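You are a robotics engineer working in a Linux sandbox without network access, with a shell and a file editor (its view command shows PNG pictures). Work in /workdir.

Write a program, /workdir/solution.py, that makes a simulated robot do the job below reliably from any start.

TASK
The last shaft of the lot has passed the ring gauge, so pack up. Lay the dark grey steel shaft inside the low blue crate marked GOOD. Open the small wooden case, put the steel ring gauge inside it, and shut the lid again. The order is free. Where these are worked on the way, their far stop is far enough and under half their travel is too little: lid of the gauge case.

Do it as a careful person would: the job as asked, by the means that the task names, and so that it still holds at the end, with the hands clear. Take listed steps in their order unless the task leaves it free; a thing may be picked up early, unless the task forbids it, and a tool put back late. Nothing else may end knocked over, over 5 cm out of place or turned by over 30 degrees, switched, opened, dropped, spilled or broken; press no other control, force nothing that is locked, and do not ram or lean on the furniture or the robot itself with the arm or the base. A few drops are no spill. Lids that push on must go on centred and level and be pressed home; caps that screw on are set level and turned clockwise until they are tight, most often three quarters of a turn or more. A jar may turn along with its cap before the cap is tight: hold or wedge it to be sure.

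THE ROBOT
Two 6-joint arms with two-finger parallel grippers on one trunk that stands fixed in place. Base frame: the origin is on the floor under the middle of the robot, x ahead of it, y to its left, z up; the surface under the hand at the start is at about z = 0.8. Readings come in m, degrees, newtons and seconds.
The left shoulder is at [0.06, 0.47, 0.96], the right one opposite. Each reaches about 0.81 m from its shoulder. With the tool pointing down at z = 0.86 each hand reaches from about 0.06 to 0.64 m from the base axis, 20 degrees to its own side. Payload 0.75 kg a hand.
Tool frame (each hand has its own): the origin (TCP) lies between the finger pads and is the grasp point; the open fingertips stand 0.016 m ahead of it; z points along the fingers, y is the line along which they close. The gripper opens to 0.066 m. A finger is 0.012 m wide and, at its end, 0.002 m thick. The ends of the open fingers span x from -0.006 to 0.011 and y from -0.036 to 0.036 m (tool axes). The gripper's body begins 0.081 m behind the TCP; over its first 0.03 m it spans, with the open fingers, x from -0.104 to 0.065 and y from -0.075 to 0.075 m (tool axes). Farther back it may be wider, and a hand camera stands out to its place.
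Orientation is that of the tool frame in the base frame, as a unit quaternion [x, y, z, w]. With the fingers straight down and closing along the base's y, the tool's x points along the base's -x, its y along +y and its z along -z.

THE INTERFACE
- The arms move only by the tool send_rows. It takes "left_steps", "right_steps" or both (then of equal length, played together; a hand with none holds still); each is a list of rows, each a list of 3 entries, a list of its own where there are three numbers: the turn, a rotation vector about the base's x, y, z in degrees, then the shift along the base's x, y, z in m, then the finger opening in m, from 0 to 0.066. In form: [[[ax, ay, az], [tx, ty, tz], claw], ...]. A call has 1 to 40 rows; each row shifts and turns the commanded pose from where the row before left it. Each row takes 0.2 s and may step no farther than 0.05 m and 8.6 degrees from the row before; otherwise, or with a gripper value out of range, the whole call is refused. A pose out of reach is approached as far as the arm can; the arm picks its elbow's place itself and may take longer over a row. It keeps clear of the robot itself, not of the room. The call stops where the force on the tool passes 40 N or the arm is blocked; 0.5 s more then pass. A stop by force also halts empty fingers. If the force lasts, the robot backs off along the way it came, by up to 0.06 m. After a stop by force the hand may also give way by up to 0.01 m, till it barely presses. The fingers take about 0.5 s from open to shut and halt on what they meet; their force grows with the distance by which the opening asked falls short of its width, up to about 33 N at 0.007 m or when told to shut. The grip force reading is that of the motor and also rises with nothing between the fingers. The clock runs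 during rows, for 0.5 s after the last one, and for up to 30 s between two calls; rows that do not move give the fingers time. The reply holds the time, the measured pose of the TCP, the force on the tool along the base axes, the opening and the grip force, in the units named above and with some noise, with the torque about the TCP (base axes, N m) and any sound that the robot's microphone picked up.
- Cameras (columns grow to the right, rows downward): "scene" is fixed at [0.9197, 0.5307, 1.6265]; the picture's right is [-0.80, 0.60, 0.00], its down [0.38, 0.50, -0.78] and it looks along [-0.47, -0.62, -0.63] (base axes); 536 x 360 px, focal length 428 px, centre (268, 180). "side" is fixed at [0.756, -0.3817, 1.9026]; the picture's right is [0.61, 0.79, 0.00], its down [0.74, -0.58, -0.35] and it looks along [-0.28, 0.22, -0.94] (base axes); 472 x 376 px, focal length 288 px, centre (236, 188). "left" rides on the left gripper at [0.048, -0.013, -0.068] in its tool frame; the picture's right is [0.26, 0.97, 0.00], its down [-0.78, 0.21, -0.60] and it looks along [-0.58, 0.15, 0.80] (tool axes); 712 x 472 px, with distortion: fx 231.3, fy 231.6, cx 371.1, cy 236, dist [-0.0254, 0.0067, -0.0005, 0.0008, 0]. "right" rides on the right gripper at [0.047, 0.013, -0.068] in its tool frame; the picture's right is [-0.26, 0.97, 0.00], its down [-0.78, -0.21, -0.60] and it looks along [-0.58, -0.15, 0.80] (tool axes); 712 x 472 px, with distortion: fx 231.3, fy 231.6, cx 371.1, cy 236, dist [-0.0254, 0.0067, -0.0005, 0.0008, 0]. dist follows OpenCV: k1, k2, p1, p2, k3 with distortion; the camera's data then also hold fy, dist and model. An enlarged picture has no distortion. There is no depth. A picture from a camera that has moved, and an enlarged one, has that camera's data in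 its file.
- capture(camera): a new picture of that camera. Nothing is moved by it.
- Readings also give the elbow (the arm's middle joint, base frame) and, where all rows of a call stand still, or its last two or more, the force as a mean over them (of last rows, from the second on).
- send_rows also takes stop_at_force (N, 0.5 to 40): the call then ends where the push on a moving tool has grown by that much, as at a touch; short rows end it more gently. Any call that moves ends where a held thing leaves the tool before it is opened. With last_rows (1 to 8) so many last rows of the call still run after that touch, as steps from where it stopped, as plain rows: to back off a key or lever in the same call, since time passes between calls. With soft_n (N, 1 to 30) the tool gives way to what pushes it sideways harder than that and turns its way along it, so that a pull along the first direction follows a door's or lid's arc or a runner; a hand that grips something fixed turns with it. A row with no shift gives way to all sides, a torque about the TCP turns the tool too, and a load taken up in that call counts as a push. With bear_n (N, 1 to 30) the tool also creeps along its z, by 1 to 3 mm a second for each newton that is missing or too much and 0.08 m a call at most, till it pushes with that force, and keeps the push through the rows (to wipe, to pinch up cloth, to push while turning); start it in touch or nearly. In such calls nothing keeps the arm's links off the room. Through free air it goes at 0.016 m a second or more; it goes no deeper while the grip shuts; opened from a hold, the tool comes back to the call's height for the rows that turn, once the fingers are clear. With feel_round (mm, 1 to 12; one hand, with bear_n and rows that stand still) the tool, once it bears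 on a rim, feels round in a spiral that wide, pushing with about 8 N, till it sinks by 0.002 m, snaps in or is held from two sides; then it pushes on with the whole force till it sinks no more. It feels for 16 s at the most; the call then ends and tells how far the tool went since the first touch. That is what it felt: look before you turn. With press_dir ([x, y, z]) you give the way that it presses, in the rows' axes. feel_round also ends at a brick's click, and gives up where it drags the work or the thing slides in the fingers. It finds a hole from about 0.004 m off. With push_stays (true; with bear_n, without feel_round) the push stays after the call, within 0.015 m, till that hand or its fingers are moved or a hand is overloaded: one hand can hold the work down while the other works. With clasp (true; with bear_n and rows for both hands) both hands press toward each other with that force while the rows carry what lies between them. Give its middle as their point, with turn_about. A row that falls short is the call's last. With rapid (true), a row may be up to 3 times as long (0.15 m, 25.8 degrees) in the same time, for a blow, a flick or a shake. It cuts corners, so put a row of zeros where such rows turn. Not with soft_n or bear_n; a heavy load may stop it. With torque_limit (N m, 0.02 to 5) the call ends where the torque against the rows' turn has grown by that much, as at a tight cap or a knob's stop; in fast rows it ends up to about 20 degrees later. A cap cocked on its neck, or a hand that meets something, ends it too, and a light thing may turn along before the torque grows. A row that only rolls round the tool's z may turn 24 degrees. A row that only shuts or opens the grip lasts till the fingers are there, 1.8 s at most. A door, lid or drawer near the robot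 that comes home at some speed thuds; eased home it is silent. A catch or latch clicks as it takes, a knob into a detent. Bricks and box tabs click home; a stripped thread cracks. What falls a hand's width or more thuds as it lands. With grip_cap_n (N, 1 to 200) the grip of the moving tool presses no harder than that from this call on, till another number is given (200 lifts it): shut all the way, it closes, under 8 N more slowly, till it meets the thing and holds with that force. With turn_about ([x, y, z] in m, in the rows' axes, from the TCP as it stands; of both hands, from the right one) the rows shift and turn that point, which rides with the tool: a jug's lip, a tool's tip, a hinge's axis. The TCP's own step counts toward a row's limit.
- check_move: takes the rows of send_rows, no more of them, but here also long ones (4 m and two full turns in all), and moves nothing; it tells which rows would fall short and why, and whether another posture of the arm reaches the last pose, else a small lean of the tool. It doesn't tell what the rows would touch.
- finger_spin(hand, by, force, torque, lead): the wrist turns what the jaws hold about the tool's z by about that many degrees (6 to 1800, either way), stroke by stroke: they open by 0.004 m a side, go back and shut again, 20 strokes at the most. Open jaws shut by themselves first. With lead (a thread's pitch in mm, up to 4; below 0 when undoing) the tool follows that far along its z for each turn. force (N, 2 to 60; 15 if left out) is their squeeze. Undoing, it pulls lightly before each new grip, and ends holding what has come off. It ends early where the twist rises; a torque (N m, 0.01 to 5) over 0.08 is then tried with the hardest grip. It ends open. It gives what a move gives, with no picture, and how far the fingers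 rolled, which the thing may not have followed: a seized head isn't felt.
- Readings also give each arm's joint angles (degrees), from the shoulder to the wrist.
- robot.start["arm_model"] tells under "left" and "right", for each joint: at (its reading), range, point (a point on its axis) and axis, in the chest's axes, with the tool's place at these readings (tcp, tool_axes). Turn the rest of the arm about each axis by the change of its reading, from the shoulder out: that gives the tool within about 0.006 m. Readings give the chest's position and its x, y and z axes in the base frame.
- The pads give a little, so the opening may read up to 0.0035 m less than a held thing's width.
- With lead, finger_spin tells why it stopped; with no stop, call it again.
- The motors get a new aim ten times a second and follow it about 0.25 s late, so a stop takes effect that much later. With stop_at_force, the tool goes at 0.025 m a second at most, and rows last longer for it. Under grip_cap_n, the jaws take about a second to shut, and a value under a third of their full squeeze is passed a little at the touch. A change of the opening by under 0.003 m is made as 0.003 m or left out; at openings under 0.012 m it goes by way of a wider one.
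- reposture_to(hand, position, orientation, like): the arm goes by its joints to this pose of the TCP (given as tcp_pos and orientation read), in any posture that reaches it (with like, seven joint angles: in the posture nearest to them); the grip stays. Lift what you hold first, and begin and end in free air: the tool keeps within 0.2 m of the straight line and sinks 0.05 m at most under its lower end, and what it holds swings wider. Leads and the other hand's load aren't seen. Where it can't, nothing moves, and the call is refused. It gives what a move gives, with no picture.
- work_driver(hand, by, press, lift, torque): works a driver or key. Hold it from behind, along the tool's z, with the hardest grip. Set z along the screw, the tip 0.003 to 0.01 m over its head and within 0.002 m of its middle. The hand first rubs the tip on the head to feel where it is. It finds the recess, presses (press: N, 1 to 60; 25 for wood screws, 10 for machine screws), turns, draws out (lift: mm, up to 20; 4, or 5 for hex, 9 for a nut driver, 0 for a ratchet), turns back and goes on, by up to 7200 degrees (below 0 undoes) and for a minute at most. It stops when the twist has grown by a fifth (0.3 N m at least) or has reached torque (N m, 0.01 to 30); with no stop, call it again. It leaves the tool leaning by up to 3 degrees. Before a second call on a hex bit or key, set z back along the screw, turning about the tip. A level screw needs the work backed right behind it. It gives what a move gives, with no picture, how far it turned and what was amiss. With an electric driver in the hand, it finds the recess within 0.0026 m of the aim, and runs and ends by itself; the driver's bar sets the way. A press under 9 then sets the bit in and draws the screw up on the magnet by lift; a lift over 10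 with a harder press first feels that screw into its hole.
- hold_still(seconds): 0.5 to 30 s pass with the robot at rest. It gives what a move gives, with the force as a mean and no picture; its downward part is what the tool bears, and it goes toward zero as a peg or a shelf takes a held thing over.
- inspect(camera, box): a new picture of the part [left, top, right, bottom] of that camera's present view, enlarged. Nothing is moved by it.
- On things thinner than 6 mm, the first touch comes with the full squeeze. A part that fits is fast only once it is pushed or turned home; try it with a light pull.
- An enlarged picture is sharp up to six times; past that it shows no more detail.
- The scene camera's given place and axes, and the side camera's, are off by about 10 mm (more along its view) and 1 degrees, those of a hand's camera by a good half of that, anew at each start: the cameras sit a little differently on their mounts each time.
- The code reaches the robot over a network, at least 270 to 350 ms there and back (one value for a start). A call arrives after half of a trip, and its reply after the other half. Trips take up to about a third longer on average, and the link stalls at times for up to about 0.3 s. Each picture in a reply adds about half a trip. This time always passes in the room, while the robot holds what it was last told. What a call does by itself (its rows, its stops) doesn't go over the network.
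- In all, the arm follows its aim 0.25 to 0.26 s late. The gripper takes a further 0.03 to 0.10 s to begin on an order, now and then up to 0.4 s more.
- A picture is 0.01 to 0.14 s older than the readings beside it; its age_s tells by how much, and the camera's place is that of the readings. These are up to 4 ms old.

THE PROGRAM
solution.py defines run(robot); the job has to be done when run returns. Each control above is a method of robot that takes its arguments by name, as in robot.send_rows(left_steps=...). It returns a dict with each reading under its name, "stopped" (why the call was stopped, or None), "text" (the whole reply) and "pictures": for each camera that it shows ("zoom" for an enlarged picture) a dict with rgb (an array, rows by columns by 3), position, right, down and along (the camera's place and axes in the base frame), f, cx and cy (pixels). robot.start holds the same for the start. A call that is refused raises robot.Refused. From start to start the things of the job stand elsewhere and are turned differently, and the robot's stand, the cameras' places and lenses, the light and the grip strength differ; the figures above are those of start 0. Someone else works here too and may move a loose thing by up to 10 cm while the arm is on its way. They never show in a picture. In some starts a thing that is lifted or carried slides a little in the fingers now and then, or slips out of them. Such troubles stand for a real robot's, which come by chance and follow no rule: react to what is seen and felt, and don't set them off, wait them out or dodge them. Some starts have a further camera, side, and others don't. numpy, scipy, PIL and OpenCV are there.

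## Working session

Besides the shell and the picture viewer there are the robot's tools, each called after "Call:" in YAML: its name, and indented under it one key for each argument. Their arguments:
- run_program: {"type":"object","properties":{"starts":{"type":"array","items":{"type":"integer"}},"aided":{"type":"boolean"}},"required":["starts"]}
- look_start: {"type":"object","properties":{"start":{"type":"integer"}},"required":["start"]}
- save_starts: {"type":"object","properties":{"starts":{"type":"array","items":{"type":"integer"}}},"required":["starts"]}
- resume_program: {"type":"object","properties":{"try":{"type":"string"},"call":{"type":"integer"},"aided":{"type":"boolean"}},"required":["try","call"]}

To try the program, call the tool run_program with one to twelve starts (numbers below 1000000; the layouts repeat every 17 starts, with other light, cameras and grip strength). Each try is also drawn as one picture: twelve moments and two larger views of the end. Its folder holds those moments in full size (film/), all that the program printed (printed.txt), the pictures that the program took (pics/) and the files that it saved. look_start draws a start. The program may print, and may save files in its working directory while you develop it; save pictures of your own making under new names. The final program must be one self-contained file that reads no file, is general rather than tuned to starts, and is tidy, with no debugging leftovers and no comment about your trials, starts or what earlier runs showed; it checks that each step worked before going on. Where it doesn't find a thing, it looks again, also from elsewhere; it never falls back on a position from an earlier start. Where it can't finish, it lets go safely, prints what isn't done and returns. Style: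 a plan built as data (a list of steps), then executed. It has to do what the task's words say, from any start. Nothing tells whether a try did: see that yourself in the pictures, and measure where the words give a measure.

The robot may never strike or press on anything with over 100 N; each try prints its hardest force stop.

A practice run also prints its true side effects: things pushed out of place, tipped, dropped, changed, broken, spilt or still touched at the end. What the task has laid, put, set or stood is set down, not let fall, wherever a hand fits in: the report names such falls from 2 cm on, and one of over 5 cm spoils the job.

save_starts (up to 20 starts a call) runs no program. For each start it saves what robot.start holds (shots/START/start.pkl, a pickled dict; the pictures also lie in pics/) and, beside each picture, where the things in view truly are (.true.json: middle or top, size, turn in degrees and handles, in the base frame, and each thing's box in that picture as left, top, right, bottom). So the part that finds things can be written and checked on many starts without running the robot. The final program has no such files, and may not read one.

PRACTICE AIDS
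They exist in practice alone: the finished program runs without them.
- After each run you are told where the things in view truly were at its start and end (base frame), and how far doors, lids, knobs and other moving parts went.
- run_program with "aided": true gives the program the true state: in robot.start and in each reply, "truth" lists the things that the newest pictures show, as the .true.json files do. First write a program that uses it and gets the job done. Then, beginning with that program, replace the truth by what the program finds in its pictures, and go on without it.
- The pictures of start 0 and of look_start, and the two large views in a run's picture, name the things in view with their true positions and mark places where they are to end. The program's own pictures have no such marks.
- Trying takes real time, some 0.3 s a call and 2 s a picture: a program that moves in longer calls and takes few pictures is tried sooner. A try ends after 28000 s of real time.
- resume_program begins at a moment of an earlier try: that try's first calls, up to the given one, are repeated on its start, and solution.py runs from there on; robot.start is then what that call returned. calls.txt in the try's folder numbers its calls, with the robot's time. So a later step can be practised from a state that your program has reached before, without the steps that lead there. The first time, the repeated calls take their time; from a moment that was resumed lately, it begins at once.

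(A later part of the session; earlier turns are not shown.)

```bash
cd /workdir; cat dev/p/4_arm.py; sed -n 266,273p dev/p/5_job.py; cat dev/b2.sh dev/build.sh dev/bi.sh; ls dev dev/keep | head -120
```

```text
# ---------------------------------------------------------------- the estimate

class Belief:
    """One Gaussian estimate over several groups of values."""

    def __init__(self):
        self.slots, self.mean, self.covariance = {}, np.zeros(0), np.zeros((0, 0))

    def __contains__(self, key):
        return key in self.slots

    def __getitem__(self, key):
        return self.mean[self.slots[key]]

    def copy(self):
        other = Belief()
        other.slots, other.mean, other.covariance = dict(self.slots), self.mean.copy(), self.covariance.copy()
        return other

    def adopt(self, other):
        self.slots, self.mean, self.covariance = other.slots, other.mean, other.covariance

    def renew(self, key, mean, sigmas):
        """Replace all that was known of one group."""
        if key not in self.slots:
            self.slots[key] = len(self.mean) + np.arange(len(sigmas))
            self.mean, self.covariance = (np.pad(old, (0, len(sigmas))) for old in (self.mean, self.covariance))
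        slot = self.slots[key]
        self.mean[slot] = mean
        self.covariance[slot] = self.covariance[:, slot] = 0
        self.covariance[slot, slot] = np.square(sigmas)

    def loosen(self, key, sigmas):
        self.covariance[self.slots[key], self.slots[key]] += np.square(sigmas)

    def marginal(self, keys):
        slot = np.concatenate([self.slots[key] for key in keys])
        return self.mean[slot], self.covariance[np.ix_(slot, slot)]

    def absorb(self, keys, mean, covariance):
        """Take over a better estimate of some groups, and what follows from it for the others."""
        slot = np.concatenate([self.slots[key] for key in keys])
        old_mean, old_covariance = self.marginal(keys)
        gain = np.linalg.solve(old_covariance, self.covariance[slot]).T
        self.mean = self.mean + gain @ (mean - old_mean)
        self.covariance = self.covariance + gain @ (covariance - old_covariance) @ gain.T


# ---------------------------------------------------------------- the arms
# An aim is a hand's (x, y, z, yaw, roll, pitch). With no angles the fingers point down and close
# along y; pitch leans them ahead, about the line along which they close.

OPEN = 0.066
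DOWN = np.diag([-1.0, 1.0, -1.0])
WRIST = 0.216           # from the fingertips back to the wrist's centre
SPAN = 0.606            # the upper arm and the forearm, which are about equally long
REACH = 0.594           # from the shoulder to the wrist's centre, with a little to spare
TWIST = 160 * DEG       # how far the hand may turn on the wrist
BEND = 8 * DEG          # a wrist that is bent less than this makes the forearm roll over
ROLL = 100 * DEG        # how far the forearm may roll
PLAY = np.radians([[-0.2, -2.0, -0.65, -0.1, -0.2, -0.3],   # by so much a command leads its joint, going
                   [0.2, 0.0, 0.2, 0.1, 0.2, 0.3]])         # one way and the other
STEADY_ERROR = [2 * DEG] * 6 + [0.003] * 3                  # of the joints' readings and the arm's base
DRIFT = np.array([0.08 * DEG] * 6 + [0.0003] * 3)           # how these may change from look to look
POSTURE_ERROR = [0.0012] * 3 + [0.4 * DEG] * 3              # what these leave of the hand's error
GRIPPER = np.vstack([box_edges(low, high) for low, high in (
    ((-0.042, -0.076, -0.116), (0.028, 0.076, -0.090)),     # rail
    ((0.028, -0.025, -0.116), (0.064, 0.025, -0.088)),      # hand camera
    ((-0.118, -0.027, -0.155), (-0.050, 0.027, -0.113)),    # bracket
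    ((-0.035, -0.035, -0.250), (0.035, 0.035, -0.116)))])   # wrist


@dataclass(frozen=True)
class Grip:
    width: tuple    # the least and the greatest opening that tell that the thing is held
    gape: float     # the opening on the way to it
    release: float  # the opening that lets it go


GRIPS = {SHAFT: Grip((0.005, 0.013), 0.044, 0.024),
         RING: Grip((0.0285, 0.035), 0.056, 0.044),
         CASE: Grip((0.024, 0.031), OPEN, 0.055)}


@dataclass(frozen=True)
class Load:
    thing: Thing
    pitch: float        # of the fingers against it
    points: np.ndarray  # its outline in the hand's frame, level and with its ends hanging down a little


def gripper_points(*openings):
    """Points on the gripper's surface at one or more openings, in the hand's frame."""
    opening, depth, ahead, outer, side = grid(openings, np.arange(0, 0.09, 0.008), (0, 1), (0, 1), (-1, 1)).T
    x = np.where(ahead, np.maximum(-0.0055 - 0.38 * depth, -0.032), np.minimum(0.0055 + 0.28 * depth, 0.025))
    y = side * (opening / 2 + outer * np.minimum(0.002 + 0.43 * depth, 0.026))
    return np.vstack([GRIPPER, np.c_[x, y, -depth]])


def turn_at(aims):
    angles = np.reshape(aims, (-1, 6))[:, 3:] * (1, 1, -1)
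    return (Rotation.from_euler("ZXY", angles).as_matrix() @ DOWN).reshape(np.shape(aims)[:-1] + (3, 3))


def carried(aims, points):
    """Where points of the hand's frame lie at each aim."""
    return np.asarray(points) @ np.swapaxes(turn_at(aims), -1, -2) + np.asarray(aims)[..., None, :3]


def backed(aims, distance, aside=0.0):
    """The aims drawn back along the fingers, and aside toward the hand's camera."""
    return np.concatenate([carried(aims, [(aside, 0, -distance)])[..., 0, :], aims[..., 3:]], -1)


def lifted(aims, height):
    return aims + np.array([0, 0, height, 0, 0, 0])


def aims_on(state, aims):
    """Aims given in a thing's frame, in the base frame."""
    yaw, roll, pitch = np.moveaxis(aims[..., 3:], -1, 0)
    angles = np.stack([yaw + state[YAW], roll, pitch + state[TILT] * np.cos(yaw)], -1)
    return np.concatenate([placed(stance(state), aims[..., :3]), angles], -1)


class Arm:
    """One arm: where its hand truly is, and how to get it somewhere."""

    def __init__(self, robot, side, belief):
        self.robot, self.side, self.belief = robot, side, belief
        model = robot.start["arm_model"][side]
        chest = frame(robot.start["chest position"], np.transpose(robot.start["chest axes"]))
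        self.turning = np.any(model["axis"], axis=1)
        self.axes = np.array(model["axis"])[self.turning] @ chest[:3, :3].T
        self.pivots = placed(chest, model["point"])[self.turning]
        self.zero = np.radians(model["at"])[self.turning]
        tool_axes = Rotation.from_matrix(np.transpose(model["tool_axes"])).as_matrix()
        self.home = chest @ frame(model["tcp"], tool_axes) @ TIPS
        self.shoulder = self.pivots[1]
        self.errors = ((side, "steady"), (side, "posture"))
        belief.renew(self.errors[0], 0, STEADY_ERROR)
        belief.renew(self.errors[1], 0, POSTURE_ERROR)
        self.read(robot.start)
        self.lead = PLAY.mean(0)
        self.claw, self.parked = OPEN, False
        self.load = None    # the thing that it holds
        self.stated_mount = self.mount = None   # the camera's pose on the hand: as read, and in truth
        self.field = None   # what the camera sees past the open fingers

    def forward(self, joints):
        """The hand's pose at these joint angles, and how it changes with each."""
        motion, lines = np.eye(4), []
        for axis, pivot, angle in zip(self.axes, self.pivots, joints - self.zero):
            lines.append((motion[:3, :3] @ axis, placed(motion, pivot)))
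            turn = cv2.Rodrigues(axis * angle)[0]
            motion = motion @ frame(pivot - turn @ pivot, turn)
        pose, (axes, pivots) = motion @ self.home, np.swapaxes(lines, 0, 1)
        return pose, np.vstack([np.cross(axes, pose[:3, 3] - pivots).T, axes.T])

    def inverse(self, goal, joints):
        """The joint angles near the given ones that put the hand at a goal."""
        for _ in range(5):
            pose, slopes = self.forward(joints)
            joints = joints + np.linalg.solve(slopes.T @ slopes + 1e-5 * np.eye(6), slopes.T @ difference(goal, pose))
        return joints

    def read(self, reply):
        tool = frame(reply[self.side + "_tcp_pos"], Rotation.from_quat(reply[self.side + "_orientation"]).as_matrix())
        self.joints = self.inverse(tool @ TIPS, np.radians(reply[self.side + "_joint angles"])[self.turning])
        self.opening = reply[self.side + "_opening"]

    def hand(self, errors=None):
        """The hand's true pose, given the errors of the readings."""
        errors = self.belief.marginal(self.errors)[0] if errors is None else errors
        return shifted(self.forward(self.joints + errors[:6])[0], errors[9:15] + np.r_[errors[6:9], 0, 0, 0])

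    def joints_for(self, aim, near):
        """What the joints read when the hand truly is at an aim."""
        errors = self.belief.marginal(self.errors)[0]
        goal = shifted(frame(aim[:3], turn_at(aim)), -errors[9:15] - np.r_[errors[6:9], 0, 0, 0])
        return self.inverse(goal, near + errors[:6]) - errors[:6]

    def aim(self):
        hand = self.hand()
        return np.r_[hand[:3, 3], Rotation.from_matrix(hand[:3, :3] @ DOWN).as_euler("ZXY") * (1, 1, -1)]

    def wrist(self, aims):
        """For each aim, the wrist's place from the shoulder, and the direction of the arm's plane."""
        wrist = backed(aims, WRIST)[..., :3] - self.shoulder
        return wrist, np.arctan2(wrist[..., 1], wrist[..., 0])

    def strain(self, aims):
        """How awkward each aim is for this arm; infinite where it is out of reach."""
        flat = np.reshape(aims, (-1, 6))
        wrist, azimuth = self.wrist(flat)
        stretch = np.linalg.norm(wrist, axis=1)
        droop = np.arccos(np.minimum(stretch / SPAN, 1)) - np.arcsin(wrist[:, 2] / stretch)
        forearm = Rotation.from_euler("ZY", np.c_[azimuth, droop])
        fingers = Rotation.from_euler("ZXY", flat[:, 3:] * (1, 1, -1) + (0, 0, np.pi / 2))
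        roll, bend, twist = np.abs((forearm.inv() * fingers).as_euler("XYX")).T
        cost = ((np.hypot(flat[:, 4], flat[:, 5]) / (25 * DEG)) ** 2 + 8 * ramp(stretch, 0.54, REACH) ** 2
                + 3 * ramp(bend, 2.5 * BEND, BEND) ** 2 + 2 * (roll / ROLL) ** 8 + 0.3 * (twist / TWIST) ** 2)
        reached = (stretch < REACH) & (roll < ROLL) & (bend > BEND) & (twist < TWIST)
        return np.where(reached, cost, np.inf).reshape(np.shape(aims)[:-1])

    def way(self, *corners):
        """Short steps along straight lines from aim to aim, drawn in where they are out of reach."""
        corners = np.array(corners)
        azimuth = self.wrist(corners)[1]
        corners[:, 3] = azimuth + wrapped(corners[:, 3] - azimuth)
        steps = []
        for start, end in zip(corners, corners[1:]):
            count = max(np.linalg.norm((end - start)[:3]) / 0.02, np.linalg.norm((end - start)[3:]) / (5 * DEG))
            steps.extend(np.linspace(start, end, int(count) + 2)[1:])
        steps = np.array(steps)
        wrist = self.wrist(steps)[0]
        allowed = np.sqrt(np.maximum((REACH + 0.002) ** 2 - wrist[:, 2] ** 2, 0))
        steps[:, :2] -= wrist[:, :2] * np.maximum(1 - allowed / np.linalg.norm(wrist[:, :2], axis=1), 0)[:, None]
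        return steps

    def tool(self, joints):
        return self.forward(joints)[0] @ np.linalg.inv(TIPS)

    def rows_between(self, start, end):
        """The rows that change the commanded pose as much as the tool's between two postures."""
        change = difference(self.tool(end), self.tool(start))
        shift, turn, elbow = np.linalg.norm(change[:3]), np.linalg.norm(change[3:]), abs(end - start)[2]
        count = int(max(shift / 0.045, turn / (8 * DEG), elbow / (6 * DEG))) + 1
        return [[np.degrees(change[3:] / count).tolist(), (change[:3] / count).tolist(), self.claw]] * count

    def send(self, rows, **options):
        """Send rows and a last one that stands still; returns why the robot stopped, if it did."""
        rows = rows + [[[0, 0, 0], [0, 0, 0], self.claw]]
        for first in range(0, len(rows), 40):
            reply = self.robot.send_rows(**{self.side + "_steps": rows[first:first + 40]}, **options)
            self.read(reply)
            if reply["stopped"]:
                self.lead = np.zeros(6)
                return reply["stopped"]
        return None

    def follow(self, aims, **options):
        """Move through aims, leading each joint by its play; returns why the robot stopped, if it did."""
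        joints, rows = self.joints, []
        for aim in self.way(self.aim(), *aims):
            ahead = self.joints_for(aim, joints)
            lead = np.clip(self.lead + 15 * (ahead - joints), *PLAY)
            rows += self.rows_between(joints + self.lead, ahead + lead)
            joints, self.lead = ahead, lead
        self.parked = False
        stopped = self.send(rows, **options)
        if self.load and not self.holds(self.load.thing):
            raise Trouble(f"the {self.load.thing.name} slipped out of the fingers")
        return stopped

    def move(self, *aims, within=0.006):
        """Move through aims, and go on till the fingertips are near enough to the last one.

        A stop right at that aim is let pass: friction alone can bring one on in an outstretched arm."""
        for _ in range(3):
            stopped = self.follow(aims)
            aims = self.way(aims[-1], aims[-1])
            miss = self.aim()[:3] - aims[-1, :3]
            if stopped or np.linalg.norm(miss / within) < 1:
                break
        if np.linalg.norm(miss) > (0.01 if stopped else 0.04):
            raise Trouble(f"the {self.side} hand did not get there ({stopped or 'out of reach'})")

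    def unroll(self):
        """If the forearm has rolled over, go up into free air and take the usual posture again."""
        if abs(self.joints[3]) > ROLL + 20 * DEG:
            self.follow([lifted(self.aim(), 0.12)])
            self.read(self.robot.reposture_to(
                hand=self.side, position=self.aim()[:3].tolist(),
                orientation=Rotation.from_matrix(DOWN).as_quat().tolist(),
                like=self.robot.start[self.side + "_joint angles"]))
            self.lead = np.zeros(6)

    def grip(self, opening, force=200):
        """Take all strain off the joints, then set the fingers."""
        rows = self.rows_between(self.joints + self.lead, self.joints + PLAY.mean(0))
        self.lead, self.claw = PLAY.mean(0), opening
        self.send(rows, grip_cap_n=force)

    def holds(self, thing):
        return GRIPS[thing].width[0] < self.opening < GRIPS[thing].width[1]

    def calibrate(self):
        """Find how the camera truly sits on the hand, at a place where the fingers stand out."""
        fits = []
        while len(fits) < 4 and not any(share > 0.9 for _, share in fits):
            if fits:
                self.move(self.aim() + (0.03, 0, 0.02, 0, 0, 8 * DEG), within=0.02)
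            picture = self.robot.capture(camera=self.side)["pictures"][self.side]
            self.stated_mount = np.linalg.inv(self.forward(self.joints)[0]) @ camera_pose(picture)
            fits.append(fit_mount(View(picture, self.stated_mount), self.stated_mount, self.opening))
        self.mount = max(fits, key=lambda fit: fit[1])[0]
        print("  mount", self.side, [round(fit[1], 2) for fit in fits])  #DEV
        self.field = View(picture, self.mount)
        self.field.hide_fingers(np.eye(4), OPEN)

    def unseen(self, aims, points):
        """For each aim, the share of some points that are out of the picture or behind the fingers."""
        in_hand = (points - aims[:, None, :3]) @ turn_at(aims)
        clear = cv2.erode(np.pad(self.field.clear[1:-1, 1:-1], 1), np.ones((41, 41), np.uint8))
        return 1 - sample(clear, self.field.pixels(in_hand)).mean(1)

    def view(self):
        """A new picture from the hand's camera, without the fingers and their load."""
        picture = self.robot.capture(camera=self.side)["pictures"][self.side]
        self.joints = self.inverse(camera_pose(picture) @ np.linalg.inv(self.stated_mount), self.joints)
        view = View(picture, self.hand() @ self.mount)
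        view.hide_fingers(self.hand(), self.opening)
        if self.load:
            points = self.load.points[local(self.mount, self.load.points)[:, 2] > 0.01]
            view.hide(view.pixels(points, self.mount))
        return view


        strokes.append((cost, arm, end, attitudes[k]))
    cost, *choice = min(strokes, key=cost_of)
    print("swing %.1f" % cost, choice[0].side, np.degrees([state[LID], choice[1]]), np.degrees(choice[2]))  #DEV
    if cost == np.inf:
        raise Trouble("the lid is out of reach")
    return choice


cd /workdir; bash dev/build.sh shaft; cat dev/inject2.py >> solution.py
python3 - <<'F' >> solution.py
import pickle
print("KEYS =",[int(round(pickle.load(open(f'shots/{s}/start.pkl','rb'))["pictures"]["scene"]["position"][0]*1e4)) for s in range(600,606)])
print("SLIDES = [0.035, -0.035, 0.055, -0.055, 0.08, -0.08]")
F
tail -2 solution.py
cd /workdir
if [ "$1" = final ]; then cat dev/p/[0-9]_*.py | grep -v '#DEV' > solution.py; else cat dev/p/[0-9]_*.py dev/tail.py > solution.py; fi
if [ "$1" = lid ]; then echo 'PLAN = [PLAN[0], PLAN[1], PLAN[3], PLAN[5]]; TRIES = 4' >> solution.py; fi
if [ "$1" = shaft ]; then echo 'PLAN = PLAN[:3]; TRIES = 3' >> solution.py; fi
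python3 -m py_compile solution.py && wc -l solution.py
# bi.sh "ODDS dict" salt [shaft span] [ring span] : dev build with emulated troubles
bash /workdir/dev/build.sh $5 >/dev/null; cat /workdir/dev/inject.py >> /workdir/solution.py
echo "ODDS, SALT, ROWSPAN = $1, ${2:-0}, {'shaf': (${3:-0, 45}), 'ring': (${4:-0, 30})}" >> /workdir/solution.py; tail -1 /workdir/solution.py
dev:
a.png
armerr.pkl
armerr.py
b.png
b2.sh
base_dev.py
bi.sh
build.sh
cast.npy
cmp.py
cmpwb
cmpwb.py
crop.py
ed.py
ev.py
exp_base.py
fing.py
gg.py
hyst.py
inject.py
inject2.py
jm.py
keep
keep.py
l.sh
lag.py
lib.py
m40003.png
m40003b.png
m_scene0.png
m_scene1.png
m_side0.png
m_side1.png
mont.py
o1.py
o1.txt
o2.txt
p
p_013
p_v1
p_v2
p_v3
p_v4
p_v5
relook.py
replay.py
ringgal.py
rows.txt
rp.py
s.sh
so
so.py
so2.py
so_dev.py
solution_v5.py
summ.py
sw.py
t1.py
t_b13.py
t_cast.py
t_cast2.py
t_fric.py
t_rand.py
t_reach.py
t_reach2.py
t_s3.py
t_search.py
t_search2.py
t_search3.py
t_wood.py
tab.py
tail.py
tail_v1.py
v0.py
wb_dev.py
wr.py

dev/keep:
018_start47.pkl
018_start64.pkl
018_start81.pkl
018_start98.pkl
019_start106.pkl
019_start109.pkl
019_start111.pkl
019_start113.pkl
019_start114.pkl
019_start117.pkl
019_start118.pkl
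019_start81.pkl
020_start123456.pkl
020_start20411.pkl
020_start271828.pkl
020_start31415.pkl
020_start500003.pkl
020_start5032.pkl
020_start654321.pkl
020_start7027.pkl
020_start77777.pkl
020_start999331.pkl
030_start340.pkl
030_start341.pkl
030_start342.pkl
030_start343.pkl
030_start344.pkl
030_start345.pkl
030_start346.pkl
030_start347.pkl
030_start348.pkl
031_start349.pkl
031_start350.pkl
031_start351.pkl
031_start352.pkl
031_start353.pkl
031_start354.pkl
031_start355.pkl
031_start356.pkl
032_start358.pkl
032_start359.pkl
```

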